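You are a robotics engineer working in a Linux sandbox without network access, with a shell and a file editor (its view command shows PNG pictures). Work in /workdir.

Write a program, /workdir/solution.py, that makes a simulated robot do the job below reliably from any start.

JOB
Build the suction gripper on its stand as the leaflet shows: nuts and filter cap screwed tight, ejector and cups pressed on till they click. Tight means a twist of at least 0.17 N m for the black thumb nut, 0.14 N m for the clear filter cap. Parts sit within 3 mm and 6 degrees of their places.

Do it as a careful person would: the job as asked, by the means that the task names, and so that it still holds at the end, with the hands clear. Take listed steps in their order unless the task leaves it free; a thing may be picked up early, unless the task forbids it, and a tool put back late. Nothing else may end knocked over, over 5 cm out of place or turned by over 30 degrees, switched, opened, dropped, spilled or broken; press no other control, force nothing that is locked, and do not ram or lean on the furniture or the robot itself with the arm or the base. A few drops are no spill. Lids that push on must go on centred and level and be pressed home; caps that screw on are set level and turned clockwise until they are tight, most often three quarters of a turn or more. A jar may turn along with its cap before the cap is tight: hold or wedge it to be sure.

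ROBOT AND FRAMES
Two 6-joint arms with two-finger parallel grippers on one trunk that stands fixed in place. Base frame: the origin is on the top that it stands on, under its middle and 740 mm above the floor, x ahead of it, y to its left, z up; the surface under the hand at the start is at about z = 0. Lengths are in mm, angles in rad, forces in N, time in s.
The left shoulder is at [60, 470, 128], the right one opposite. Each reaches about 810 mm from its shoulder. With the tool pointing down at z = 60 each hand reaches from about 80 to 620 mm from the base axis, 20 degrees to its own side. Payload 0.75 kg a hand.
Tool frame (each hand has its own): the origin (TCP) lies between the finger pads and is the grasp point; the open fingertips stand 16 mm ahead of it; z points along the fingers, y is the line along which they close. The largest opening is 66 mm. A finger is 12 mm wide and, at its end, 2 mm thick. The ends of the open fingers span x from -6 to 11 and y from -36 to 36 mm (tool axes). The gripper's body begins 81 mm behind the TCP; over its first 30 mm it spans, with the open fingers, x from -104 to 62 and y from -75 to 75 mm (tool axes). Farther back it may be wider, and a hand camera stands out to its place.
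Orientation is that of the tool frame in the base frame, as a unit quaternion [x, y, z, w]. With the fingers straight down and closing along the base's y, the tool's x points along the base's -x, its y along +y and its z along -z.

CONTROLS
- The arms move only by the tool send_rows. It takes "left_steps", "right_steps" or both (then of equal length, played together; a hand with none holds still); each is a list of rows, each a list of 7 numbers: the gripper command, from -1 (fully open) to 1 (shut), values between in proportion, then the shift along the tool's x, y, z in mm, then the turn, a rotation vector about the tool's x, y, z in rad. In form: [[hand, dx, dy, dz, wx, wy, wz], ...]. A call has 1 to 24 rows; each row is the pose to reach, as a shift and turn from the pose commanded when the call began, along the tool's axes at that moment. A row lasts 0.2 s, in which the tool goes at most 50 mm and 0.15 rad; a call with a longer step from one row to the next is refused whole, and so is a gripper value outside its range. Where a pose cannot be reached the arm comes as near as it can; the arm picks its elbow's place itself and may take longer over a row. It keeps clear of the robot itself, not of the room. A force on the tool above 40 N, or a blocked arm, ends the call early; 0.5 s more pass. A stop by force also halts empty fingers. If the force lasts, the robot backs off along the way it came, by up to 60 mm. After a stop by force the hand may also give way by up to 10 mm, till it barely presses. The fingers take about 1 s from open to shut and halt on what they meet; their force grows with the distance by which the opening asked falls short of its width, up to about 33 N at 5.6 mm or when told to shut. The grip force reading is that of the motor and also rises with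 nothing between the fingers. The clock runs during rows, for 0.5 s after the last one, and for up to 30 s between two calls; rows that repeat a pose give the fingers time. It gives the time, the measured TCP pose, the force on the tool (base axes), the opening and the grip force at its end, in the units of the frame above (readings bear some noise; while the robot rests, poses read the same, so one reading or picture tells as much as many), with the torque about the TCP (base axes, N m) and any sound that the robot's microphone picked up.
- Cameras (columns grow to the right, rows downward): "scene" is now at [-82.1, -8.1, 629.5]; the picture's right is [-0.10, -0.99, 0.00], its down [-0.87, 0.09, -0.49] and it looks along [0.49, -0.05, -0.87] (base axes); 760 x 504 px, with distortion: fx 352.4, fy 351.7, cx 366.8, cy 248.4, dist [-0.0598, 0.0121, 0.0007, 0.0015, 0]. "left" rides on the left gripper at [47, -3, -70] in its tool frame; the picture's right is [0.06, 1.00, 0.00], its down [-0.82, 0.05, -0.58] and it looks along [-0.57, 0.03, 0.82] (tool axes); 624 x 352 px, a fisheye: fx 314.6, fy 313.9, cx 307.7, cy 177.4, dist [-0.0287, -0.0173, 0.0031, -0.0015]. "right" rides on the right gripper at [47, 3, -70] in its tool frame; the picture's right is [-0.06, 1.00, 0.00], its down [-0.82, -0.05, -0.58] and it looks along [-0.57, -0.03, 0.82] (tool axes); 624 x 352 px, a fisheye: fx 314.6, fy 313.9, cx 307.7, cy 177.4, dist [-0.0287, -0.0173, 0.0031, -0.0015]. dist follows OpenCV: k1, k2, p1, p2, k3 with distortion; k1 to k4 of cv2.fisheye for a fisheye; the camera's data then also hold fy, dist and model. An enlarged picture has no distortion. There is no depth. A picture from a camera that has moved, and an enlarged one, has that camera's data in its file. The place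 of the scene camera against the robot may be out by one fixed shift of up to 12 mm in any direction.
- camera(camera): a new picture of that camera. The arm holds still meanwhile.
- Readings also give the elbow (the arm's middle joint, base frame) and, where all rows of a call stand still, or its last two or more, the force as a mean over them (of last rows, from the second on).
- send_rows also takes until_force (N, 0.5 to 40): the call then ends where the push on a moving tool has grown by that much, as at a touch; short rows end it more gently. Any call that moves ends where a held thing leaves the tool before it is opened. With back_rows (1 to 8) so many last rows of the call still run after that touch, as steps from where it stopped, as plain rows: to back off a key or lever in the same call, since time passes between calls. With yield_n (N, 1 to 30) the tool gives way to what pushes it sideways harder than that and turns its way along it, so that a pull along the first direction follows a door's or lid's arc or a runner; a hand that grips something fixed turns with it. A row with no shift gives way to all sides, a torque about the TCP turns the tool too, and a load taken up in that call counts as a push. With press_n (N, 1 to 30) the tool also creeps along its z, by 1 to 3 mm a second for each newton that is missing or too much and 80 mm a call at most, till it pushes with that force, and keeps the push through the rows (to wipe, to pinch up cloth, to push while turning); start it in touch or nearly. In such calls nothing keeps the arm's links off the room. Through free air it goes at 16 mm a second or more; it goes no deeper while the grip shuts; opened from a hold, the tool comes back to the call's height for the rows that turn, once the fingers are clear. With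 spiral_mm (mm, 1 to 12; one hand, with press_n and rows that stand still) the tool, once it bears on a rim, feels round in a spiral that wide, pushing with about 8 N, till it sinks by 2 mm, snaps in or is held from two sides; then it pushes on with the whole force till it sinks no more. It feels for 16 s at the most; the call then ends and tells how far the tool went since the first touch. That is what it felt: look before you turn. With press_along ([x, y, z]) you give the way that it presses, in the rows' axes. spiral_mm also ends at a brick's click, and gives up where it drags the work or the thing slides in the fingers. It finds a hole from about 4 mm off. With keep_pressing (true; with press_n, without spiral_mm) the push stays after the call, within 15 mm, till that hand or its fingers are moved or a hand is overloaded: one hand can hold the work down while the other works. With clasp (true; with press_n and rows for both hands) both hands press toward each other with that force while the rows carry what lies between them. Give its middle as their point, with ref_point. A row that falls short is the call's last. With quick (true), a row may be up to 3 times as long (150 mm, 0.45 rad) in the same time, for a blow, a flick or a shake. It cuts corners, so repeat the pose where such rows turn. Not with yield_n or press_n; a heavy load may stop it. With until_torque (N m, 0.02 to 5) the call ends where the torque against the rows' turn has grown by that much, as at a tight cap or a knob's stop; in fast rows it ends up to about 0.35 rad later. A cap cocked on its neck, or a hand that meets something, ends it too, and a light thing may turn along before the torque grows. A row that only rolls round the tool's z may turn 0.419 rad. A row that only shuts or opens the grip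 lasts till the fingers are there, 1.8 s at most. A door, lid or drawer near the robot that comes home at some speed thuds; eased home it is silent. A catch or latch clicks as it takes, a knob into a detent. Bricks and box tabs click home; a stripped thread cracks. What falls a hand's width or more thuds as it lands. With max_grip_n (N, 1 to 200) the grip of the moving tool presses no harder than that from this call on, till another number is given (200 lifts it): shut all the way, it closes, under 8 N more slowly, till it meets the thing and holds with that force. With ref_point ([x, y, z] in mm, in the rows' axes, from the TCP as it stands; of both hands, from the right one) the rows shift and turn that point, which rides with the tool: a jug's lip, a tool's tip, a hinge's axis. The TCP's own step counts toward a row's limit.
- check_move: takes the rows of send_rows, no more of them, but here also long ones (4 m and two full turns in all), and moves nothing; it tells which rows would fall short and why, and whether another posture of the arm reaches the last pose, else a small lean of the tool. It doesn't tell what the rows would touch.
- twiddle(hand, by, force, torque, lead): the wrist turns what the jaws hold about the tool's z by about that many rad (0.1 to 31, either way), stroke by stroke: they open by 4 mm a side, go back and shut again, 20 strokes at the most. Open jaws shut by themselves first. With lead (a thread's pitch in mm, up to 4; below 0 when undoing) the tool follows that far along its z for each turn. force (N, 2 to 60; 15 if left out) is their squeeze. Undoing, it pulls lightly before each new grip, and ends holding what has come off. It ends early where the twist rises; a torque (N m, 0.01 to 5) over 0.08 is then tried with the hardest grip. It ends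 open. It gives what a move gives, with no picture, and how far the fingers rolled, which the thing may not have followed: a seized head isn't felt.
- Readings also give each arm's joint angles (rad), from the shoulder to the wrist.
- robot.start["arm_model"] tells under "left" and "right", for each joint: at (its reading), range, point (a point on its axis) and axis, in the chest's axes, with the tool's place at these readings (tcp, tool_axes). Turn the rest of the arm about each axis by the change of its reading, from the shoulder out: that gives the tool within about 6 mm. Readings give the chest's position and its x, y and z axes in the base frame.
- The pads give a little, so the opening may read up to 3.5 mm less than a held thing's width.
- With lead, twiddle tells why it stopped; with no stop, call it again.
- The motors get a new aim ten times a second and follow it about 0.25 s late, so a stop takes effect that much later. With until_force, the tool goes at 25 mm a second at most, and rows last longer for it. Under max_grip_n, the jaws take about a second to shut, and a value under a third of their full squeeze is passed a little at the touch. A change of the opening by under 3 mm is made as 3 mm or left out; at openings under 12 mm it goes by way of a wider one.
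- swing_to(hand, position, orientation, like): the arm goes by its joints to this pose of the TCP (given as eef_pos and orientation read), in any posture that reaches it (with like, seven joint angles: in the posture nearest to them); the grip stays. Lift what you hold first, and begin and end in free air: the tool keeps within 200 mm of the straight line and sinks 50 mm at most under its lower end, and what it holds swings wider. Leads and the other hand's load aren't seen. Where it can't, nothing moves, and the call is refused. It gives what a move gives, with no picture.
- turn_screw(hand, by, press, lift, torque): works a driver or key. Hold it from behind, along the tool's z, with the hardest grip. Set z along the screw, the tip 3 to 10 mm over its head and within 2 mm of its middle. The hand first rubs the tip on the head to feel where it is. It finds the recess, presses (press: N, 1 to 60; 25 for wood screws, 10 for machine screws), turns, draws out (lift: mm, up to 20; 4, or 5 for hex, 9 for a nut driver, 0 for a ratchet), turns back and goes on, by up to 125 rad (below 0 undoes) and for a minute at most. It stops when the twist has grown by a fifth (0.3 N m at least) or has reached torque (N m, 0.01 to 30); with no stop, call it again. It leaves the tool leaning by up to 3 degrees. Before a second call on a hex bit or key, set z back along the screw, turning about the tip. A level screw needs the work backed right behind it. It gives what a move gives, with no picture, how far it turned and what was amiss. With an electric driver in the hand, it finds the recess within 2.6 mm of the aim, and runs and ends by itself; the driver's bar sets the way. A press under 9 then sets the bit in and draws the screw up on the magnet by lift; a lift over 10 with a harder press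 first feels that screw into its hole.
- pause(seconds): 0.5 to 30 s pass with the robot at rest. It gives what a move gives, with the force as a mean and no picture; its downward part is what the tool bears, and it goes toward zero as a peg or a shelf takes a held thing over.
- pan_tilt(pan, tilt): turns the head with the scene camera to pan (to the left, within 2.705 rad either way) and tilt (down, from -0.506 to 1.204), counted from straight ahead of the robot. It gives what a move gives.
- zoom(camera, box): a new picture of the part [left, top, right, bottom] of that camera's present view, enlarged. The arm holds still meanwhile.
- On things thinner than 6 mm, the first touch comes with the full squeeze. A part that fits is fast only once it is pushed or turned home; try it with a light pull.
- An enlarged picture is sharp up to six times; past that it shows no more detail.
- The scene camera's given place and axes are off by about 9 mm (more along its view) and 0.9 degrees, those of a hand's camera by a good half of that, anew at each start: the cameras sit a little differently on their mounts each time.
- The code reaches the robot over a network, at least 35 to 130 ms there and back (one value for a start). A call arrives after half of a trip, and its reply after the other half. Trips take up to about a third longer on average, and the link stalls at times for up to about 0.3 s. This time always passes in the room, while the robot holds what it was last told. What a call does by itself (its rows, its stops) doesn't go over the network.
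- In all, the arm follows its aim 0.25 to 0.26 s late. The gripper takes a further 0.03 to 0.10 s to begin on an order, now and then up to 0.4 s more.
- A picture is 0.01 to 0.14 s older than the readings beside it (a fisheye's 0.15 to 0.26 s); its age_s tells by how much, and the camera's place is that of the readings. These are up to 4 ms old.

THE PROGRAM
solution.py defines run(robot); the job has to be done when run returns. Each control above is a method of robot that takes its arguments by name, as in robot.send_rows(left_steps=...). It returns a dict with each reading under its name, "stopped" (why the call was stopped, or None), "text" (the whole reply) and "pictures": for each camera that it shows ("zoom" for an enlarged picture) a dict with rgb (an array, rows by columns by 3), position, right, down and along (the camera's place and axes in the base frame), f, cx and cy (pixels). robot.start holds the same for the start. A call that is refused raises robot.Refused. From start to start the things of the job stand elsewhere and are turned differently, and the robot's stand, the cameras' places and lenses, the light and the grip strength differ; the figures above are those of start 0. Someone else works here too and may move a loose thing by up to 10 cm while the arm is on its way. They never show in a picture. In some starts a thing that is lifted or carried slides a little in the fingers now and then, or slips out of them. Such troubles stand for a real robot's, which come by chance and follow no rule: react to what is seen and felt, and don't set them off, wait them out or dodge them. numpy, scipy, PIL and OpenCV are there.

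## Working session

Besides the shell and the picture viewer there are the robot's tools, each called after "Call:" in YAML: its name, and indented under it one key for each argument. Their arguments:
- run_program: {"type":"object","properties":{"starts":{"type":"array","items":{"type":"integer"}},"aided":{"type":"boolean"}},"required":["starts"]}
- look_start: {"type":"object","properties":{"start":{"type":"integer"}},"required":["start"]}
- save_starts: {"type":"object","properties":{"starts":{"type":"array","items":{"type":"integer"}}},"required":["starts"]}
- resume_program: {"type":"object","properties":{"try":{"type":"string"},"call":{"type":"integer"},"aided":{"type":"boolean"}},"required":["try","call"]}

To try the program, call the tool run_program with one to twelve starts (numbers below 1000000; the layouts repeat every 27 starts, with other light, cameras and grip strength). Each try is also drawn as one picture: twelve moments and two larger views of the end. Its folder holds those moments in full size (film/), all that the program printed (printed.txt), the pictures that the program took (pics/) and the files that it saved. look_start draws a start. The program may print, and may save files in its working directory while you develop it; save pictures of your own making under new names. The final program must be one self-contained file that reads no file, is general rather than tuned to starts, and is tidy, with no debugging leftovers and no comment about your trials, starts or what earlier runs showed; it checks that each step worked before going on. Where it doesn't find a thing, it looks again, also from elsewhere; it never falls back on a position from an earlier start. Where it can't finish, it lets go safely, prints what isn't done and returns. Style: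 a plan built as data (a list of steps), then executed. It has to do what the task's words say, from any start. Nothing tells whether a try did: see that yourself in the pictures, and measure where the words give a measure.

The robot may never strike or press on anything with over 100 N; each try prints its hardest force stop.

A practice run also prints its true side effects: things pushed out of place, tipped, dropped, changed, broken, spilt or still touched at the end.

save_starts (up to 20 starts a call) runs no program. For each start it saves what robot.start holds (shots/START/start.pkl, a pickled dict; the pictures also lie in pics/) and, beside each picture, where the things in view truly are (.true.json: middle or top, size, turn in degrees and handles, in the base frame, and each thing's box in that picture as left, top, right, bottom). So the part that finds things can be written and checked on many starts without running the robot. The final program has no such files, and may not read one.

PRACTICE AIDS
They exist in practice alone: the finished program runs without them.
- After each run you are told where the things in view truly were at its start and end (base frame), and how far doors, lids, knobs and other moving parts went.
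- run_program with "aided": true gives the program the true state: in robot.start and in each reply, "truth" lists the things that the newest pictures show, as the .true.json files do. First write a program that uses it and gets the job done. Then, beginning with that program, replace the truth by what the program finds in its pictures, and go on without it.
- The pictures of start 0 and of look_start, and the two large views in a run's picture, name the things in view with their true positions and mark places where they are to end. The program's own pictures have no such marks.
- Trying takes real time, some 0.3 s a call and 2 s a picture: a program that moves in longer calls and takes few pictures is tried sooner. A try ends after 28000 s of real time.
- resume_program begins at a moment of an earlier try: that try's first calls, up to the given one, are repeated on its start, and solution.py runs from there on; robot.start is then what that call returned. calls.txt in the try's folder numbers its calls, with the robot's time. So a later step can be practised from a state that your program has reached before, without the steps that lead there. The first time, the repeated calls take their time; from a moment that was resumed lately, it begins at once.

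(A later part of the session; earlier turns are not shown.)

View /tmp/a.png

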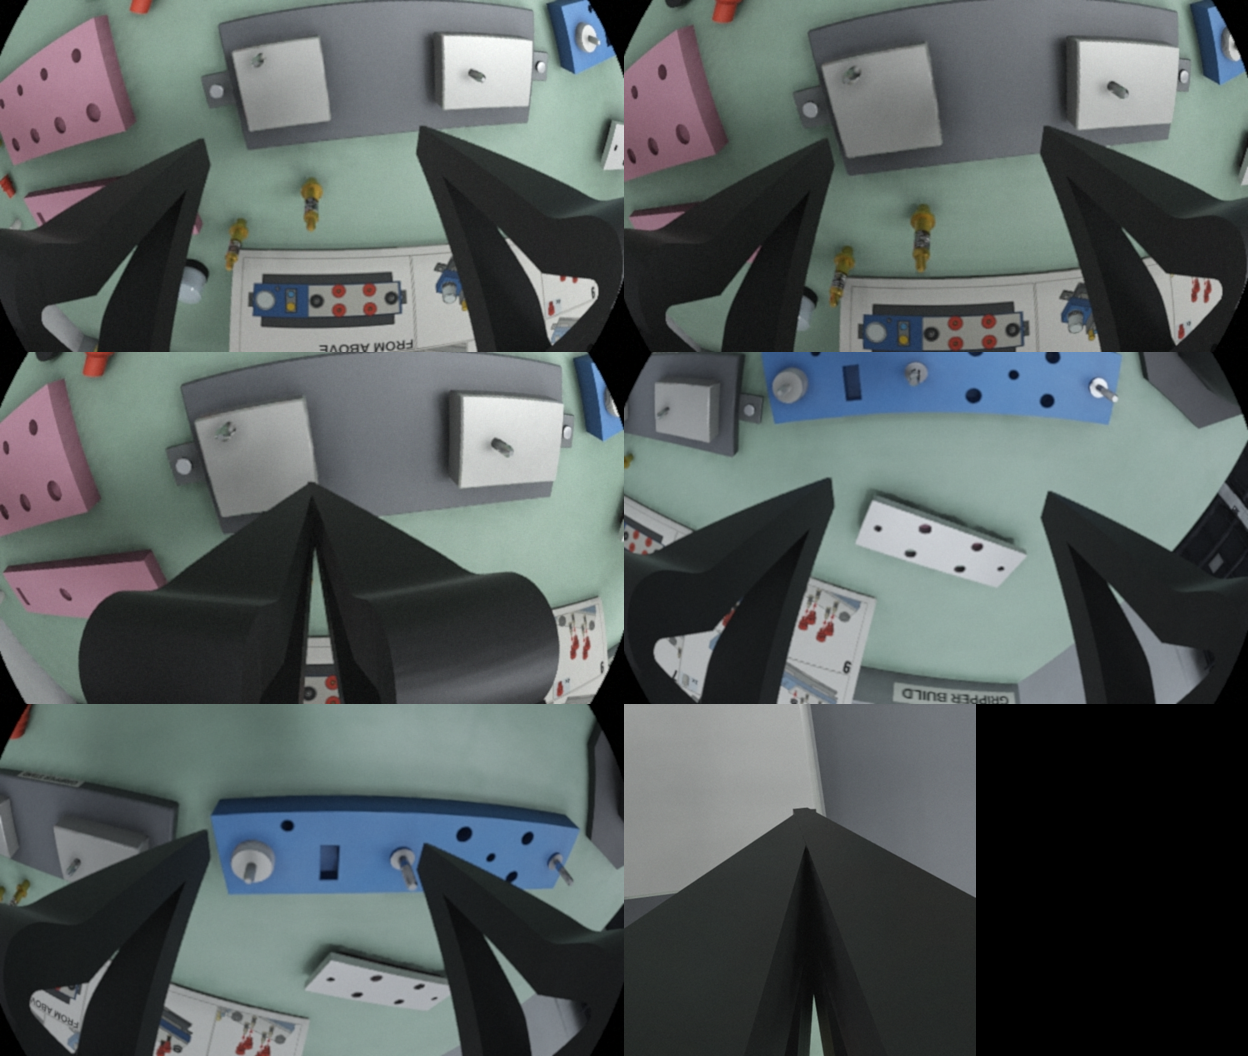

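View /tmp/b.png

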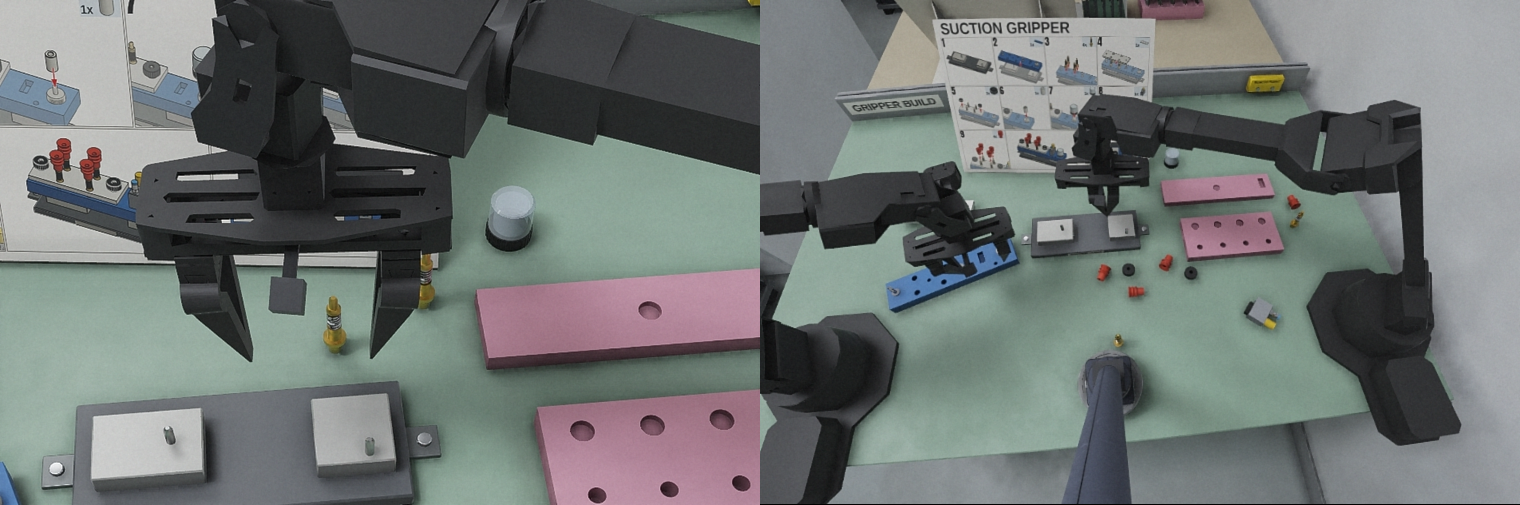

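```bash
mkdir -p /workdir/src /workdir/exp /workdir/tools; cd /workdir
cat > src/kin0.py <<'EOF'
import numpy as np, time, pickle
from scipy.spatial.transform import Rotation as Rot
def rotv(w): return Rot.from_rotvec(w).as_matrix()
def logr(R): return Rot.from_matrix(R).as_rotvec()
def frame(R=None,p=(0,0,0)):
    T=np.eye(4)
    if R is not None: T[:3,:3]=R
    T[:3,3]=p
    return T
def inv(T): return frame(T[:3,:3].T,-T[:3,:3].T@T[:3,3])
def rx(a): c,s=np.cos(a),np.sin(a); return np.array([[1,0,0],[0,c,-s],[0,s,c]])
def ry(a): c,s=np.cos(a),np.sin(a); return np.array([[c,0,s],[0,1,0],[-s,0,c]])
def rz(a): c,s=np.cos(a),np.sin(a); return np.array([[c,-s,0],[s,c,0],[0,0,1]])
def down(yaw): return rz(yaw)@np.diag([-1.,1,-1])
SH={'left':np.array([60.,470,128]),'right':np.array([60.,-470,128])}
SIGN={'left':np.array([-1.,1,1,-1,1,-1]),'right':np.ones(6)}
TOOL=ry(np.pi/2)
def chain(h,q):
    R=rz(q[0]); P=[SH[h]]; A=[R[:,2]]
    R=R@ry(q[1]); P.append(SH[h]); A.append(R[:,1])
    p=SH[h]+R@[59.55,0,300]; R=R@ry(q[2]-np.pi/2); P.append(p); A.append(R[:,1])
    p=p+R@[300.,0,0]; R=R@rx(q[3]); P.append(p); A.append(R[:,0])
    R=R@ry(q[4]); P.append(p); A.append(R[:,1])
    R=R@rx(q[5]); P.append(p); A.append(R[:,0])
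    return frame(R@TOOL,p+R@[199.75,0,0]),np.array(P),np.array(A)
def fk(h,q): return chain(h,q)[0]
def jac(h,q):
    T,P,A=chain(h,q); return np.vstack([np.cross(A,T[:3,3]-P).T,A.T])
def perr(T,M): return np.r_[T[:3,3]-M[:3,3],logr(T[:3,:3]@M[:3,:3].T)]
def ik(h,T,q):
    q=np.array(q,float)
    for i in range(60):
        d=np.linalg.solve(jac(h,q),perr(T,fk(h,q))); m=np.abs(d).max()
        q+=d*min(1,0.3/max(m,1e-9))
        if m<1e-8: break
    return q
def pose(r,h): return frame(Rot.from_quat(r[h+'_orientation']).as_matrix(),r[h+'_eef_pos'])
def rawq(r,h): return np.delete(r[h+'_joint angles'],2)*SIGN[h]
def readq(r,h):
    q=rawq(r,h); W=np.r_[[1/0.06]*3,[1/0.0006]*3]
    A=np.vstack([jac(h,q)*W[:,None],np.eye(6)/0.0004]); b=np.r_[perr(pose(r,h),fk(h,q))*W,np.zeros(6)]
    return q+np.linalg.lstsq(A,b,rcond=None)[0]
EOF
python3 - <<'EOF'
import sys; sys.path.insert(0,'src')
from kin0 import *
for s in range(14):
    st=pickle.load(open(f'shots/{s}/start.pkl','rb'))
    for h in SH:
        q=rawq(st,h); e=perr(pose(st,h),fk(h,q)); print(s,h,q,e[:3].round(2),e[3:].round(4))
    if s>2:break
EOF
```

```text
0 left [-0.005 -0.066  1.737  0.002  1.491 -0.005] [ 0.15 -0.43  0.24] [-0.0001 -0.0004  0.0002]
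0 right [ 0.855 -0.012  1.278  0.     1.895  0.852] [-0.16 -0.13  0.29] [ 0.0006 -0.0007  0.001 ]
1 left [-0.976  0.717  0.489 -0.002  1.96  -0.967] [ 0.08 -0.34 -0.14] [ 0.0009 -0.0013  0.0017]
1 right [0.471 0.098 1.463 0.    1.602 0.468] [-0.28 -0.1   0.53] [-0.0003 -0.0011  0.001 ]
2 left [-0.939  0.464  0.93  -0.002  1.772 -0.932] [ 0.33  0.13 -0.3 ] [ 0.0015 -0.0021 -0.0007]
2 right [ 0.665 -0.047  1.503  0.     1.707  0.663] [-0.07  0.33  0.17] [ 0.0012 -0.0009 -0.    ]
3 left [-1.114  0.695  0.532 -0.002  1.939 -1.103] [0.59 0.34 0.19] [-0.001  -0.0026  0.0017]
3 right [ 0.384 -0.141  1.466  0.     1.836  0.38 ] [-0.07 -0.35  0.22] [-0.0008 -0.     -0.002 ]
```

```bash
cd /workdir
cat > exp/base0.py <<'EOF'
class Rig:
    def __init__(s,robot):
        s.robot=robot; s.log=[]; s.r=robot.start
        s.qc={h:readq(robot.start,h) for h in SH}; s.g={h:-1 for h in SH}
        s.npic=0
    def keep(s,tag,r,**kw):
        d={k:v for k,v in r.items() if k not in('pictures',)}
        d['pics']={k:{a:b for a,b in v.items() if a!='rgb'} for k,v in r['pictures'].items()}
        d.update(tag=tag,qc={h:s.qc[h].copy() for h in SH},**kw); s.log.append(d)
    def rows(s,h,qs,g):
        T=inv(fk(h,s.qc[h])); out=[]
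        for q in qs:
            D=T@fk(h,q); out.append([g,*D[:3,3],*logr(D[:3,:3])])
        return out
    def send(s,paths,tag='',**kw):
        a={h+'_steps':s.rows(h,qs,s.g[h]) for h,qs in paths.items()}
        r=s.robot.send_rows(**a,**kw)
        for h,qs in paths.items(): s.qc[h]=np.array(qs[-1])
        s.r=r; s.keep(tag,r); return r
    def goto(s,targets,hold=0,tag='goto',step=30,**kw):
        P={}; n=1
        for h,T in targets.items():
            e=perr(T,fk(h,s.qc[h])); n=max(n,int(max(np.linalg.norm(e[:3])/step,np.linalg.norm(e[3:])/0.14))+1)
        for h,T in targets.items():
            T0=fk(h,s.qc[h]); e=perr(T,T0); q=s.qc[h]; P[h]=[]
            for k in range(1,n+1):
                q=ik(h,frame(rotv(e[3:]*k/n)@T0[:3,:3],T0[:3,3]+e[:3]*k/n),q); P[h].append(q)
            P[h]+=[q]*hold
        n+=hold
        for i in range(0,n,24): r=s.send({h:v[i:i+24] for h,v in P.items()},tag,**kw)
        return r
    def pic(s,c,box=None,tag=''):
        r=s.robot.camera(camera=c) if box is None else s.robot.zoom(camera=c,box=[float(b) for b in box])
        p=list(r['pictures'].values())[0]
        import cv2
        name='p%03d.png'%s.npic; s.npic+=1
        cv2.imwrite(name,np.ascontiguousarray(p['rgb'][:,:,::-1]))
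        s.log.append(dict(tag='pic',note=tag,cam=c,box=box,file=name,meta={a:b for a,b in p.items() if a!='rgb'},truth=r.get('truth'),r={k:v for k,v in s.r.items() if k not in('pictures','truth')},qc={h:s.qc[h].copy() for h in SH}))
        return p
    def save(s): pickle.dump(s.log,open('log.pkl','wb'))
EOF
cat > exp/e1.py <<'EOF'
def run(robot):
    t0=time.time(); print('t0',t0)
    R=Rig(robot)
    R.goto({'right':frame(down(0),[280,-120,170]),'left':frame(down(0),[280,200,170])},hold=2)
    q0={h:R.qc[h].copy() for h in SH}
    seq=list(range(1,13))+list(range(11,-13,-1))+list(range(-11,1))
    for k in seq: R.send({h:[q0[h]+0.003*k*np.array([1,1,-1,1,1,1])] for h in SH},'tri')
    for a in (1,-1,0.5,-0.5,1,0,-1,0):
        R.send({h:[q0[h]+0.04*a*np.array([1,1,-1,1,1,1])] for h in SH},'step')
        for i in range(2):
            r=robot.pause(seconds=1); R.keep('pause',r)
    R.save(); print('t1',time.time(),time.time()-t0)
EOF
cat src/kin0.py exp/base0.py exp/e1.py > solution.py
```

```text
(no output)
```

Call:
run_program:
  starts: [0,4,5]

```text
start 0: the program crashed; ended at 44 s after 53 calls; force stops 0; side effects: none; picture: runs/004_start0/film.png
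truly, at the start (base frame, mm): blue manifold middle [228.0, 283.0, 23.0], turned -70.0 degrees; keeper plate middle [372.0, 337.0, 16.0], turned -95.0 degrees; white filter middle [394.0, -463.0, 11.0], turned 176.0 degrees; brass plunger middle [378.0, -38.0, 28.0], turned 132.0 degrees; brass plunger middle [69.0, -18.0, 28.0], turned -166.0 degrees; brass plunger middle [410.0, -103.0, 28.0], turned -139.0 degrees; brass plunger middle [275.0, -398.0, 28.0], turned -137.0 degrees; black thumb nut middle [186.0, -165.0, 8.0], turned 23.0 degrees; black thumb nut middle [204.0, -49.0, 8.0], turned 32.0 degrees; clear filter cap middle [470.0, -174.0, 18.0], turned 10.0 degrees; vacuum ejector middle [95.0, -278.0, 9.0], turned -141.0 degrees; red suction cup middle [201.0, -1.0, 10.0], turned 153.0 degrees; red suction cup middle [331.0, -416.0, 10.0], turned 6.0 degrees; red suction cup middle [213.0, -123.0, 10.0], turned -35.0 degrees; red suction cup middle [159.0, -59.0, 10.0], turned -91.0 degrees; keeper rest middle [372.0, 337.0, 6.0], turned -95.0 degrees
truly, at the end (base frame, mm): blue manifold middle [228.0, 283.0, 23.0], turned -70.0 degrees; keeper plate middle [372.0, 337.0, 16.0], turned -95.0 degrees; white filter middle [394.0, -463.0, 11.0], turned 176.0 degrees; brass plunger middle [378.0, -38.0, 28.0], turned 132.0 degrees; brass plunger middle [69.0, -18.0, 28.0], turned -166.0 degrees; brass plunger middle [410.0, -103.0, 28.0], turned -139.0 degrees; brass plunger middle [275.0, -398.0, 28.0], turned -137.0 degrees; black thumb nut middle [186.0, -165.0, 8.0], turned 23.0 degrees; black thumb nut middle [204.0, -49.0, 8.0], turned 32.0 degrees; clear filter cap middle [470.0, -174.0, 18.0], turned 10.0 degrees; vacuum ejector middle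 [95.0, -278.0, 9.0], turned -141.0 degrees; red suction cup middle [201.0, -1.0, 10.0], turned 153.0 degrees; red suction cup middle [331.0, -416.0, 10.0], turned 6.0 degrees; red suction cup middle [213.0, -123.0, 10.0], turned -35.0 degrees; red suction cup middle [159.0, -59.0, 10.0], turned -91.0 degrees; plunger holder middle [260.0, -260.0, 9.0], turned -90.0 degrees
t0 1798521071.406803
Traceback (most recent call last):
  File "solution.py", line 91, in run
    R.send({h:[q0[h]+0.04*a*np.array([1,1,-1,1,1,1])] for h in SH},'step')
    ~~~~~~^^^^^^^^^^^^^^^^^^^^^^^^^^^^^^^^^^^^^^^^^^^^^^^^^^^^^^^^^^^^^^^^
  File "solution.py", line 59, in send
    r=s.robot.send_rows(**a,**kw)
Refused: row 1 steps farther than a row can; nothing moved

start 4: the program crashed; ended at 44 s after 53 calls; force stops 0; side effects: none; picture: runs/004_start4/film.png
truly, at the start (base frame, mm): blue manifold middle [6.0, 293.0, 23.0], turned -12.0 degrees; keeper plate middle [286.0, 254.0, 16.0], turned -98.0 degrees; white filter middle [112.0, -12.0, 11.0], turned 108.0 degrees; brass plunger middle [400.0, -214.0, 28.0], turned 48.0 degrees; brass plunger middle [41.0, -127.0, 28.0], turned -128.0 degrees; brass plunger middle [-47.0, -129.0, 28.0], turned -140.0 degrees; brass plunger middle [487.0, -175.0, 28.0], turned -180.0 degrees; black thumb nut middle [96.0, -92.0, 8.0], turned 123.0 degrees; black thumb nut middle [277.0, 71.0, 8.0], turned -161.0 degrees; clear filter cap middle [342.0, -326.0, 18.0], turned -40.0 degrees; vacuum ejector middle [250.0, -455.0, 9.0], turned -179.0 degrees; red suction cup middle [123.0, 117.0, 14.0], turned -150.0 degrees; red suction cup middle [339.0, -419.0, 10.0], turned -180.0 degrees; red suction cup middle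 [259.0, 8.0, 10.0], turned -68.0 degrees; red suction cup middle [223.0, -222.0, 10.0], turned 112.0 degrees; keeper rest middle [286.0, 254.0, 6.0], turned -98.0 degrees
truly, at the end (base frame, mm): blue manifold middle [6.0, 293.0, 23.0], turned -12.0 degrees; keeper plate middle [286.0, 254.0, 16.0], turned -98.0 degrees; white filter middle [112.0, -12.0, 11.0], turned 108.0 degrees; brass plunger middle [400.0, -214.0, 28.0], turned 48.0 degrees; brass plunger middle [41.0, -127.0, 28.0], turned -128.0 degrees; brass plunger middle [-47.0, -129.0, 28.0], turned -140.0 degrees; brass plunger middle [487.0, -175.0, 28.0], turned -180.0 degrees; black thumb nut middle [96.0, -92.0, 8.0], turned 123.0 degrees; black thumb nut middle [277.0, 71.0, 8.0], turned -161.0 degrees; clear filter cap middle [342.0, -326.0, 18.0], turned -40.0 degrees; vacuum ejector middle [250.0, -455.0, 9.0], turned -179.0 degrees; red suction cup middle [123.0, 117.0, 14.0], turned -150.0 degrees; red suction cup middle [339.0, -419.0, 10.0], turned -180.0 degrees; red suction cup middle [259.0, 8.0, 10.0], turned -68.0 degrees; red suction cup middle [223.0, -222.0, 10.0], turned 112.0 degrees; keeper rest middle [286.0, 254.0, 6.0], turned -98.0 degrees
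t0 1798521071.7859402
Traceback (most recent call last):
  File "solution.py", line 91, in run
    R.send({h:[q0[h]+0.04*a*np.array([1,1,-1,1,1,1])] for h in SH},'step')
    ~~~~~~^^^^^^^^^^^^^^^^^^^^^^^^^^^^^^^^^^^^^^^^^^^^^^^^^^^^^^^^^^^^^^^^
  File "solution.py", line 59, in send
    r=s.robot.send_rows(**a,**kw)
Refused: row 1 steps farther than a row can; nothing moved

start 5: the program crashed; ended at 46 s after 53 calls; force stops 0; side effects: none; picture: runs/004_start5/film.png
truly, at the start (base frame, mm): blue manifold middle [216.0, 270.0, 23.0], turned 48.0 degrees; keeper plate middle [400.0, 215.0, 16.0], turned -104.0 degrees; white filter middle [446.0, -490.0, 11.0], turned -97.0 degrees; brass plunger middle [358.0, -32.0, 28.0], turned 131.0 degrees; brass plunger middle [556.0, -266.0, 28.0], turned -21.0 degrees; brass plunger middle [310.0, -539.0, 28.0], turned 97.0 degrees; brass plunger middle [119.0, 12.0, 28.0], turned 123.0 degrees; black thumb nut middle [358.0, -100.0, 8.0], turned 97.0 degrees; black thumb nut middle [265.0, -38.0, 20.0], turned 93.0 degrees; clear filter cap middle [205.0, -436.0, 18.0], turned 4.0 degrees; vacuum ejector middle [452.0, -397.0, 28.0], turned -6.0 degrees; red suction cup middle [147.0, -270.0, 10.0], turned 26.0 degrees; red suction cup middle [318.0, -436.0, 10.0], turned 108.0 degrees; red suction cup middle [369.0, -248.0, 24.0], turned 85.0 degrees; red suction cup middle [405.0, -138.0, 10.0], turned 91.0 degrees; plunger holder middle [260.0, -310.0, 9.0], turned -90.0 degrees
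truly, at the end (base frame, mm): blue manifold middle [216.0, 270.0, 23.0], turned 48.0 degrees; keeper plate middle [400.0, 215.0, 16.0], turned -104.0 degrees; white filter middle [446.0, -490.0, 11.0], turned -97.0 degrees; brass plunger middle [358.0, -32.0, 28.0], turned 131.0 degrees; brass plunger middle [556.0, -266.0, 28.0], turned -21.0 degrees; brass plunger middle [310.0, -539.0, 28.0], turned 97.0 degrees; brass plunger middle [119.0, 12.0, 28.0], turned 123.0 degrees; black thumb nut middle [358.0, -100.0, 8.0], turned 97.0 degrees; black thumb nut middle [265.0, -38.0, 20.0], turned 93.0 degrees; clear filter cap middle [205.0, -436.0, 18.0], turned 4.0 degrees; vacuum ejector middle [452.0, -397.0, 28.0], turned -6.0 degrees; red suction cup middle [147.0, -270.0, 10.0], turned 26.0 degrees; red suction cup middle [318.0, -436.0, 10.0], turned 108.0 degrees; red suction cup middle [369.0, -248.0, 24.0], turned 85.0 degrees; red suction cup middle [405.0, -138.0, 10.0], turned 91.0 degrees; keeper rest middle [400.0, 215.0, 6.0], turned -104.0 degrees
t0 1798521071.5447757
Traceback (most recent call last):
  File "solution.py", line 91, in run
    R.send({h:[q0[h]+0.04*a*np.array([1,1,-1,1,1,1])] for h in SH},'step')
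    ~~~~~~^^^^^^^^^^^^^^^^^^^^^^^^^^^^^^^^^^^^^^^^^^^^^^^^^^^^^^^^^^^^^^^^
  File "solution.py", line 59, in send
    r=s.robot.send_rows(**a,**kw)
Refused: row 1 steps farther than a row can; nothing moved
```

```bash
cd /workdir; ls runs; tail -n 3 runs/00[4-9]*/printed.txt; python3 -c "import matplotlib; print(matplotlib.__version__)"
```

```text
001_start0
003_start0
004_start0
004_start4
004_start5
==> runs/004_start0/printed.txt <==
Refused: row 1 steps farther than a row can; nothing moved

==> runs/004_start4/printed.txt <==
Refused: row 1 steps farther than a row can; nothing moved

==> runs/004_start5/printed.txt <==
Refused: row 1 steps farther than a row can; nothing movedTraceback (most recent call last):
  File "<string>", line 1, in <module>
    import matplotlib; print(matplotlib.__version__)
    ^^^^^^^^^^^^^^^^^
ModuleNotFoundError: No module named 'matplotlib'
```

```bash
cd /workdir
sed -i "s/R.send({h:\[q0\[h\]+0.04\*a\*np.array(\[1,1,-1,1,1,1\])\] for h in SH},'step')/R.send({h:[R.qc[h]+(q0[h]+0.04*a*np.array([1,1,-1,1,1,1])-R.qc[h])*k\/3 for k in (1,2,3)] for h in SH},'step')/" exp/e1.py
cat src/kin0.py exp/base0.py exp/e1.py > solution.py; tail -n 8 solution.py
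```

```text
    q0={h:R.qc[h].copy() for h in SH}
    seq=list(range(1,13))+list(range(11,-13,-1))+list(range(-11,1))
    for k in seq: R.send({h:[q0[h]+0.003*k*np.array([1,1,-1,1,1,1])] for h in SH},'tri')
    for a in (1,-1,0.5,-0.5,1,0,-1,0):
        R.send({h:[R.qc[h]+(q0[h]+0.04*a*np.array([1,1,-1,1,1,1])-R.qc[h])*k/3 for k in (1,2,3)] for h in SH},'step')
        for i in range(2):
            r=robot.pause(seconds=1); R.keep('pause',r)
    R.save(); print('t1',time.time(),time.time()-t0)
```

Call:
run_program:
  starts: [0,4]

```text
start 0: the program ran to its end; ended at 74 s after 73 calls; force stops 0; side effects: none; picture: runs/005_start0/film.png
truly, at the start (base frame, mm): blue manifold middle [228.0, 283.0, 23.0], turned -70.0 degrees; keeper plate middle [372.0, 337.0, 16.0], turned -95.0 degrees; white filter middle [394.0, -463.0, 11.0], turned 176.0 degrees; brass plunger middle [378.0, -38.0, 28.0], turned 132.0 degrees; brass plunger middle [69.0, -18.0, 28.0], turned -166.0 degrees; brass plunger middle [410.0, -103.0, 28.0], turned -139.0 degrees; brass plunger middle [275.0, -398.0, 28.0], turned -137.0 degrees; black thumb nut middle [186.0, -165.0, 8.0], turned 23.0 degrees; black thumb nut middle [204.0, -49.0, 8.0], turned 32.0 degrees; clear filter cap middle [470.0, -174.0, 18.0], turned 10.0 degrees; vacuum ejector middle [95.0, -278.0, 9.0], turned -141.0 degrees; red suction cup middle [201.0, -1.0, 10.0], turned 153.0 degrees; red suction cup middle [331.0, -416.0, 10.0], turned 6.0 degrees; red suction cup middle [213.0, -123.0, 10.0], turned -35.0 degrees; red suction cup middle [159.0, -59.0, 10.0], turned -91.0 degrees; keeper rest middle [372.0, 337.0, 6.0], turned -95.0 degrees
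truly, at the end (base frame, mm): blue manifold middle [228.0, 283.0, 23.0], turned -70.0 degrees; keeper plate middle [372.0, 337.0, 16.0], turned -95.0 degrees; white filter middle [394.0, -463.0, 11.0], turned 176.0 degrees; brass plunger middle [378.0, -38.0, 28.0], turned 132.0 degrees; brass plunger middle [69.0, -18.0, 28.0], turned -166.0 degrees; brass plunger middle [410.0, -103.0, 28.0], turned -139.0 degrees; brass plunger middle [275.0, -398.0, 28.0], turned -137.0 degrees; black thumb nut middle [186.0, -165.0, 8.0], turned 23.0 degrees; black thumb nut middle [204.0, -49.0, 8.0], turned 32.0 degrees; clear filter cap middle [470.0, -174.0, 18.0], turned 10.0 degrees; vacuum ejector middle [95.0, -278.0, 9.0], turned -141.0 degrees; red suction cup middle [201.0, -1.0, 10.0], turned 153.0 degrees; red suction cup middle [331.0, -416.0, 10.0], turned 6.0 degrees; red suction cup middle [213.0, -123.0, 10.0], turned -35.0 degrees; red suction cup middle [159.0, -59.0, 10.0], turned -91.0 degrees; plunger holder middle [260.0, -260.0, 9.0], turned -90.0 degrees
t0 1798521128.8877132
t1 1798521172.5749285 43.68721604347229

start 4: the program ran to its end; ended at 74 s after 73 calls; force stops 0; side effects: none; picture: runs/005_start4/film.png
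truly, at the start (base frame, mm): blue manifold middle [6.0, 293.0, 23.0], turned -12.0 degrees; keeper plate middle [286.0, 254.0, 16.0], turned -98.0 degrees; white filter middle [112.0, -12.0, 11.0], turned 108.0 degrees; brass plunger middle [400.0, -214.0, 28.0], turned 48.0 degrees; brass plunger middle [41.0, -127.0, 28.0], turned -128.0 degrees; brass plunger middle [-47.0, -129.0, 28.0], turned -140.0 degrees; brass plunger middle [487.0, -175.0, 28.0], turned -180.0 degrees; black thumb nut middle [96.0, -92.0, 8.0], turned 123.0 degrees; black thumb nut middle [277.0, 71.0, 8.0], turned -161.0 degrees; clear filter cap middle [342.0, -326.0, 18.0], turned -40.0 degrees; vacuum ejector middle [250.0, -455.0, 9.0], turned -179.0 degrees; red suction cup middle [123.0, 117.0, 14.0], turned -150.0 degrees; red suction cup middle [339.0, -419.0, 10.0], turned -180.0 degrees; red suction cup middle [259.0, 8.0, 10.0], turned -68.0 degrees; red suction cup middle [223.0, -222.0, 10.0], turned 112.0 degrees; keeper rest middle [286.0, 254.0, 6.0], turned -98.0 degrees
truly, at the end (base frame, mm): blue manifold middle [6.0, 293.0, 23.0], turned -12.0 degrees; keeper plate middle [286.0, 254.0, 16.0], turned -98.0 degrees; white filter middle [112.0, -12.0, 11.0], turned 108.0 degrees; brass plunger middle [400.0, -214.0, 28.0], turned 48.0 degrees; brass plunger middle [41.0, -127.0, 28.0], turned -128.0 degrees; brass plunger middle [-47.0, -129.0, 28.0], turned -140.0 degrees; brass plunger middle [487.0, -175.0, 28.0], turned -180.0 degrees; black thumb nut middle [96.0, -92.0, 8.0], turned 123.0 degrees; black thumb nut middle [277.0, 71.0, 8.0], turned -161.0 degrees; clear filter cap middle [342.0, -326.0, 18.0], turned -40.0 degrees; vacuum ejector middle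 [250.0, -455.0, 9.0], turned -179.0 degrees; red suction cup middle [123.0, 117.0, 14.0], turned -150.0 degrees; red suction cup middle [339.0, -419.0, 10.0], turned -180.0 degrees; red suction cup middle [259.0, 8.0, 10.0], turned -68.0 degrees; red suction cup middle [223.0, -222.0, 10.0], turned 112.0 degrees; keeper rest middle [286.0, 254.0, 6.0], turned -98.0 degrees
t0 1798521129.2544498
t1 1798521174.3052444 45.05079483985901
```

```bash
cd /workdir; cat > tools/a1.py <<'EOF'
import sys; sys.path.insert(0,'/workdir/src')
from kin0 import *
np.set_printoptions(linewidth=200,suppress=True,precision=2)
for n,d in enumerate(sys.argv[1:]):
  L=pickle.load(open(d+'/log.pkl','rb'))
  for h in ('right','left'):
    E=[];TA=[]
    for e in L:
        q=readq(e,h); J=jac(h,q); J[:3]/=1000
        tau=J.T@np.r_[e[h+'_wrist_force'],e[h+'_torque']]
        E.append(e['qc'][h]-q); TA.append(tau)
        if h=='right' and n==0: print(e['tag'][:5].ljust(5),((e['qc'][h]-L[0]['qc'][h])*1000).round(0)[0],(1000*E[-1]).round(1),tau)
    E=np.array(E);TA=np.array(TA)
    print(d,h,'kp',[np.polyfit(E[:,j],TA[:,j],1).round(2) for j in range(6)])
    print('  max',E.max(0)*1000,'min',E.min(0)*1000)
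EOF
python3 tools/a1.py runs/005_start0 runs/005_start4
```

```text
goto  0.0 [ 4.4  1.3 12.6  0.3 -9.7  2.6] [-0.16 -0.34 -0.38 -0.11 -0.07 -0.04]
tri   3.0 [ 3.7  2.   9.9  3.4 -4.1  1.6] [-0.03 -0.74 -0.47 -0.05  0.06 -0.07]
tri   6.0 [ 5.5  4.8  5.5  4.5 -0.6  3.1] [ 0.04 -0.18 -0.22 -0.03 -0.06 -0.04]
tri   9.0 [3.3 6.3 2.2 7.6 1.9 0.9] [-0.06 -0.01 -0.28 -0.05 -0.18 -0.01]
tri   12.0 [ 4.9  3.8 -0.8  7.3  0.4  2.3] [-0.29 -0.16  0.09 -0.18  0.11 -0.05]
tri   15.0 [ 3.7  1.5 -2.7  9.9  1.4  1.3] [-0.04 -0.09  0.63 -0.05  0.49 -0.03]
tri   18.0 [ 4.8  2.  -5.4  7.9  0.9  1.8] [ 0.09  0.47  1.   -0.04  0.44 -0.04]
tri   21.0 [ 3.1  0.5 -2.1  7.6 -1.6  0.1] [ 0.01 -0.23  0.35 -0.09  0.36 -0.05]
tri   24.0 [ 4.3 -0.1 -0.7  8.7 -2.1  2.5] [ 0.54  0.3   0.53  0.19  0.25 -0.05]
tri   27.0 [ 5.   0.8 -3.   6.3 -2.8  2.2] [-0.03  0.2   0.5  -0.08  0.23 -0.06]
tri   30.0 [ 4.8  0.3 -4.   9.2 -0.6  2.8] [-0.04  0.25  1.09 -0.07  0.68 -0.01]
tri   33.0 [ 5.4  0.2 -4.8  8.5 -1.1  3.9] [-0.23  0.26  0.72 -0.18  0.37 -0.02]
tri   36.0 [ 3.5  2.  -5.2  9.7 -0.7  1.4] [ 0.23  0.18  0.81  0.06  0.5  -0.03]
tri   33.0 [ 0.2 -1.  -1.9  6.9 -4.1 -1.8] [-0.18  0.14  0.69 -0.14  0.42 -0.02]
tri   30.0 [-2.6 -4.1  1.3  3.9 -4.3 -4.7] [0.11 0.17 0.3  0.05 0.15 0.02]
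tri   27.0 [-6.  -7.4  3.6  2.8  0.8 -7.2] [ 0.36 -0.26 -0.63  0.17 -0.32  0.  ]
tri   24.0 [-6.4 -9.5  5.5  1.7 -3.9 -4.8] [-0.17  0.13  0.3  -0.08  0.11  0.02]
tri   21.0 [ -7.8 -12.4   8.1   3.5  -3.2  -6.7] [ 0.   -0.3  -0.12  0.05  0.1   0.03]
tri   18.0 [ -7.9 -15.3  11.4   0.5  -5.5  -6.1] [-0.09  0.26 -0.54 -0.   -0.52  0.03]
tri   15.0 [ -7.8 -17.9   9.4   0.9  -1.6  -5.6] [ 0.2   0.34 -0.58  0.14 -0.59  0.02]
tri   12.0 [ -8.1 -19.8  11.3   0.5  -4.6  -6.4] [ 0.02 -0.39 -1.15  0.05 -0.62  0.02]
tri   9.0 [ -5.5 -20.9  12.   -2.5  -7.1  -4.9] [ 0.14  0.18 -0.62  0.12 -0.56  0.03]
tri   6.0 [ -3.8 -17.8  10.3  -3.1  -3.4  -3.7] [ 0.1  -0.35 -1.12  0.09 -0.63  0.05]
tri   3.0 [ -6.8 -18.4  10.4  -0.4  -5.7  -6.3] [ 0.07 -0.08 -1.02  0.06 -0.69  0.02]
tri   0.0 [ -4.5 -20.5  11.8  -3.5  -8.7  -2.9] [ 0.1  -0.3  -0.85  0.07 -0.45  0.03]
tri   -3.0 [ -7.6 -19.8  13.9   4.2 -10.   -5.7] [ 0.14  0.08 -0.76  0.11 -0.57  0.02]
tri   -6.0 [ -6.3 -15.9   7.3   1.6  -2.1  -3.4] [ 0.01  0.04 -0.93  0.04 -0.69  0.05]
tri   -9.0 [ -6.8 -19.2  10.4   0.6  -4.6  -3.6] [ 0.28 -0.03 -0.55  0.17 -0.38  0.05]
tri   -12.0 [ -5.6 -21.7  13.3  -2.   -7.2  -2.6] [ 0.04 -0.2  -1.07  0.08 -0.68  0.04]
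tri   -15.0 [ -8.4 -19.6  10.9   4.5  -4.2  -5.3] [ 0.46 -0.27 -1.24  0.2  -0.78 -0.02]
tri   -18.0 [ -6.9 -19.6  11.5   1.2  -7.2  -4.9] [-0.01 -0.36 -1.22  0.   -0.71  0.03]
tri   -21.0 [ -4.5 -15.7   8.2  -0.6  -2.8  -2.7] [ 0.24 -0.15 -0.68  0.13 -0.38 -0.  ]
tri   -24.0 [ -6.  -18.2  11.4  -2.9  -5.8  -4. ] [ 0.37 -0.04 -0.58  0.24 -0.37  0.06]
tri   -27.0 [ -7.7 -17.8   9.8   3.4  -3.7  -5.7] [ 0.05 -0.09 -0.86  0.08 -0.52  0.04]
tri   -30.0 [ -6.2 -19.6  10.9   0.2  -6.2  -4.5] [ 0.22 -0.14 -0.68  0.13 -0.4   0.03]
tri   -33.0 [ -6.  -22.3  14.   -2.3  -9.8  -4.5] [ 0.1  -0.14 -0.63  0.11 -0.4   0.05]
tri   -36.0 [ -6.9 -15.7   9.3  -0.6  -2.1  -3.7] [-0.42  0.   -0.86 -0.17 -0.61  0.03]
tri   -33.0 [ -2.4 -12.7   4.6   2.4   3.   -0.3] [-0.16  0.15 -0.57 -0.06 -0.49 -0.02]
tri   -30.0 [ 0.6 -9.5  1.9  4.9 -3.4  2.9] [ 0.04  0.32  0.24  0.04 -0.03 -0.01]
tri   -27.0 [ 3.3 -6.5 -0.9  5.9 -0.6  5.9] [ 0.04  0.08 -0.24 -0.06 -0.23 -0.03]
tri   -24.0 [ 2.6 -3.3 -4.   8.6  2.7  5.7] [ 0.27 -0.   -0.11  0.06 -0.1  -0.06]
tri   -21.0 [ 4.7  0.2 -7.7  2.5  4.8  8.1] [-0.65  0.39  0.56 -0.3   0.19  0.02]
tri   -18.0 [ 4.4  2.6 -8.7  5.2  1.   7.4] [-0.    0.24  0.95  0.03  0.56 -0.04]
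tri   -15.0 [  3.8   5.1 -10.6   8.1   3.9   6.6] [ 0.1   0.05  0.53  0.02  0.4  -0.05]
tri   -12.0 [ 6.7  5.  -9.8  4.3 -0.6  9.2] [-0.48 -0.21  0.37 -0.28  0.38 -0.04]
tri   -9.0 [  4.    6.8 -10.7   7.5   1.9   5.6] [-0.17  0.26  0.86 -0.12  0.46 -0.06]
tri   -6.0 [ 6.9  2.8 -6.6  4.7 -1.8  8.9] [-0.14  0.39  1.02 -0.12  0.54 -0.04]
tri   -3.0 [ 3.7  5.9 -9.4  7.8  1.1  6.5] [-0.19 -0.02  0.69 -0.14  0.49 -0.02]
tri   0.0 [ 3.   3.8 -4.3  6.6 -5.3  7.2] [-0.05  0.1   0.78 -0.03  0.49 -0.01]
step  40.0 [ 0.8  4.3 -7.9  8.8  1.8  2.6] [ 0.06  0.46  1.04 -0.09  0.51 -0.07]
pause 40.0 [ 0.6  4.1 -6.1  8.7 -0.1  2.5] [-0.01  0.26  0.73 -0.05  0.38 -0.05]
pause 40.0 [ 1.1  4.5 -5.5  8.9 -0.2  2.7] [-0.52  0.38  0.73 -0.25  0.3  -0.  ]
step  -40.0 [ -4.1 -14.2   7.7  -1.8  -5.2  -0.9] [ 0.1   0.04 -0.67  0.03 -0.5  -0.01]
pause -40.0 [ -4.1 -12.3   5.2   2.5  -2.6  -0.5] [-0.12 -0.32 -0.87 -0.08 -0.44  0.05]
pause -40.0 [ -4.  -12.    4.8   2.5  -2.9  -0.5] [ 0.12  0.05 -0.55  0.07 -0.42  0.  ]
step  20.0 [  3.6   7.9 -11.8   8.1   0.8   3.5] [ 0.06 -0.12  0.45  0.01  0.36 -0.03]
pause 20.0 [ 3.5  6.4 -9.4  8.  -0.9  1.5] [ 0.09  0.13  0.68  0.02  0.41 -0.01]
pause 20.0 [ 2.6  6.4 -8.7  7.6 -0.6  1.2] [ 0.21  0.52  0.84  0.07  0.32 -0.02]
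step  -20.0 [ -9.  -21.7  17.2   0.7 -10.9 -10.9] [ 0.17 -0.08 -0.88  0.11 -0.6   0.02]
pause -20.0 [ -8.7 -21.1  16.    1.3  -9.3  -8.8] [ 0.09 -0.01 -0.6   0.07 -0.42  0.02]
pause -20.0 [ -8.1 -20.5  15.    1.3  -8.9  -8.6] [ 0.04 -0.17 -0.81  0.04 -0.49  0.01]
step  40.0 [ 3.3  3.7 -7.9  8.9  2.2  5.5] [-0.29  0.19  0.92 -0.21  0.56 -0.03]
pause 40.0 [ 2.9  2.4 -4.3  9.2 -2.   4. ] [-0.09  0.54  1.12 -0.1   0.53 -0.04]
pause 40.0 [ 2.2  2.  -3.2  9.4 -1.9  3.7] [-0.07  0.24  0.76 -0.05  0.4  -0.03]
step  0.0 [ -4.6 -19.6  13.1  -1.4  -6.5  -2.4] [-0.17  0.16 -0.87 -0.05 -0.74  0.03]
pause 0.0 [ -4.8 -19.1  12.   -0.1  -6.   -2.5] [-0.05 -0.03 -0.7   0.   -0.51  0.02]
pause 0.0 [ -4.6 -18.8  11.8  -0.   -6.3  -2.4] [ 0.4  -0.05 -0.7   0.21 -0.45  0.02]
step  -40.0 [ -5.9 -24.3  20.4  -2.4 -13.7  -6.1] [ 0.43  0.42 -0.45  0.19 -0.54  0.02]
pause -40.0 [ -5.7 -23.6  19.3  -2.3 -13.3  -6.1] [ 0.22  0.   -0.75  0.1  -0.55  0.03]
pause -40.0 [ -5.5 -22.8  18.7  -2.3 -13.2  -6. ] [ 0.24 -0.03 -0.76  0.16 -0.53  0.04]
step  0.0 [ 1.2  3.3 -4.4 10.4 -2.7  2.4] [ 0.04  0.53  0.99  0.01  0.45 -0.04]
pause 0.0 [-0.1  2.5 -2.9 10.7 -3.1  0.6] [-0.13 -0.12  0.36 -0.06  0.29 -0.01]
pause 0.0 [-1.   1.9 -2.2 10.8 -2.2  0.3] [ 0.   -0.35  0.18 -0.01  0.26  0.  ]
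runs/005_start0 right kp [array([-16.3,  -0. ]), array([7.06, 0.09]), array([-72.1 ,   0.16]), array([-12.98,   0.05]), array([66.26,  0.14]), array([-5.13, -0.01])]
  max [ 6.9   7.92 20.36 10.83  4.83  9.25] min [ -8.97 -24.26 -11.79  -3.53 -13.66 -10.85]
runs/005_start0 left kp [array([-7.39,  0.05]), array([7.48, 0.15]), array([-72.04,  -0.33]), array([-18.17,  -0.26]), array([66.36, -0.03]), array([-4.35,  0.03])]
  max [13.94  4.53 10.77 -6.69  9.09 21.17] min [ -5.42 -23.03 -18.88 -22.35  -7.37  -4.92]
runs/005_start4 right kp [array([-7.51, -0.04]), array([8.32, 0.09]), array([-77.91,   0.07]), array([-14.66,   0.07]), array([70.15,  0.22]), array([-4.7, -0. ])]
  max [ 9.82  4.13 15.03 12.87  3.98 12.3 ] min [ -9.27 -23.87 -13.    -0.68 -11.9  -13.53]
runs/005_start4 left kp [array([-12.82,   0.04]), array([10.01,  0.14]), array([-83.98,  -0.25]), array([-18.2 ,  -0.28]), array([85.14, -0.04]), array([-4.38,  0.03])]
  max [14.89  6.07  9.66 -7.75  7.32 15.2 ] min [ -4.4  -20.77 -15.51 -22.11  -7.63  -2.06]
```

```bash
cd /workdir
cat > exp/e2.py <<'EOF'
def run(robot):
    R=Rig(robot)
    R.goto({'right':frame(down(0),[280,-120,170]),'left':frame(down(0),[280,200,170])},hold=2)
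    def ramp(jr,jl,n,st):
        for k in range(n):
            R.send({'right':[R.qc['right']+st*np.eye(6)[jr]],'left':[R.qc['left']+st*np.eye(6)[jl]]},'j%d%d'%(jr,jl))
    ramp(0,1,30,0.001)
    ramp(2,4,30,0.001)
    ramp(3,5,20,0.001)
    ramp(0,0,10,0)
    R.save()
EOF
cat src/kin0.py exp/base0.py exp/e2.py > solution.py
cat > tools/a2.py <<'EOF'
import sys; sys.path.insert(0,'/workdir/src')
from kin0 import *
np.set_printoptions(linewidth=200,suppress=True,precision=1)
L=pickle.load(open(sys.argv[1]+'/log.pkl','rb'))
L=[e for e in L if e['tag']!='pic']
for e in L:
    print(e['tag'][:4],*['%s F%s'%(' '.join('%5.1f'%x for x in (readq(e,h)-readq(L[0],h))*1000),np.array(e[h+'_wrist_force'])) for h in ('right','left')])
EOF
```

```text
(no output)
```

Call:
run_program:
  starts: [0]

```text
start 0: the program ran to its end; ended at 71 s after 91 calls; force stops 0; side effects: none; picture: runs/006_start0/film.png
truly, at the start (base frame, mm): blue manifold middle [228.0, 283.0, 23.0], turned -70.0 degrees; keeper plate middle [372.0, 337.0, 16.0], turned -95.0 degrees; white filter middle [394.0, -463.0, 11.0], turned 176.0 degrees; brass plunger middle [378.0, -38.0, 28.0], turned 132.0 degrees; brass plunger middle [69.0, -18.0, 28.0], turned -166.0 degrees; brass plunger middle [410.0, -103.0, 28.0], turned -139.0 degrees; brass plunger middle [275.0, -398.0, 28.0], turned -137.0 degrees; black thumb nut middle [186.0, -165.0, 8.0], turned 23.0 degrees; black thumb nut middle [204.0, -49.0, 8.0], turned 32.0 degrees; clear filter cap middle [470.0, -174.0, 18.0], turned 10.0 degrees; vacuum ejector middle [95.0, -278.0, 9.0], turned -141.0 degrees; red suction cup middle [201.0, -1.0, 10.0], turned 153.0 degrees; red suction cup middle [331.0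, -416.0, 10.0], turned 6.0 degrees; red suction cup middle [213.0, -123.0, 10.0], turned -35.0 degrees; red suction cup middle [159.0, -59.0, 10.0], turned -91.0 degrees; keeper rest middle [372.0, 337.0, 6.0], turned -95.0 degrees
truly, at the end (base frame, mm): blue manifold middle [228.0, 283.0, 23.0], turned -70.0 degrees; keeper plate middle [372.0, 337.0, 16.0], turned -95.0 degrees; white filter middle [394.0, -463.0, 11.0], turned 176.0 degrees; brass plunger middle [378.0, -38.0, 28.0], turned 132.0 degrees; brass plunger middle [69.0, -18.0, 28.0], turned -166.0 degrees; brass plunger middle [410.0, -103.0, 28.0], turned -139.0 degrees; brass plunger middle [275.0, -398.0, 28.0], turned -137.0 degrees; black thumb nut middle [186.0, -165.0, 8.0], turned 23.0 degrees; black thumb nut middle [204.0, -49.0, 8.0], turned 32.0 degrees; clear filter cap middle [470.0, -174.0, 18.0], turned 10.0 degrees; vacuum ejector middle [95.0, -278.0, 9.0], turned -141.0 degrees; red suction cup middle [201.0, -1.0, 10.0], turned 153.0 degrees; red suction cup middle [331.0, -416.0, 10.0], turned 6.0 degrees; red suction cup middle [213.0, -123.0, 10.0], turned -35.0 degrees; red suction cup middle [159.0, -59.0, 10.0], turned -91.0 degrees; plunger holder middle [260.0, -260.0, 9.0], turned -90.0 degrees
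```

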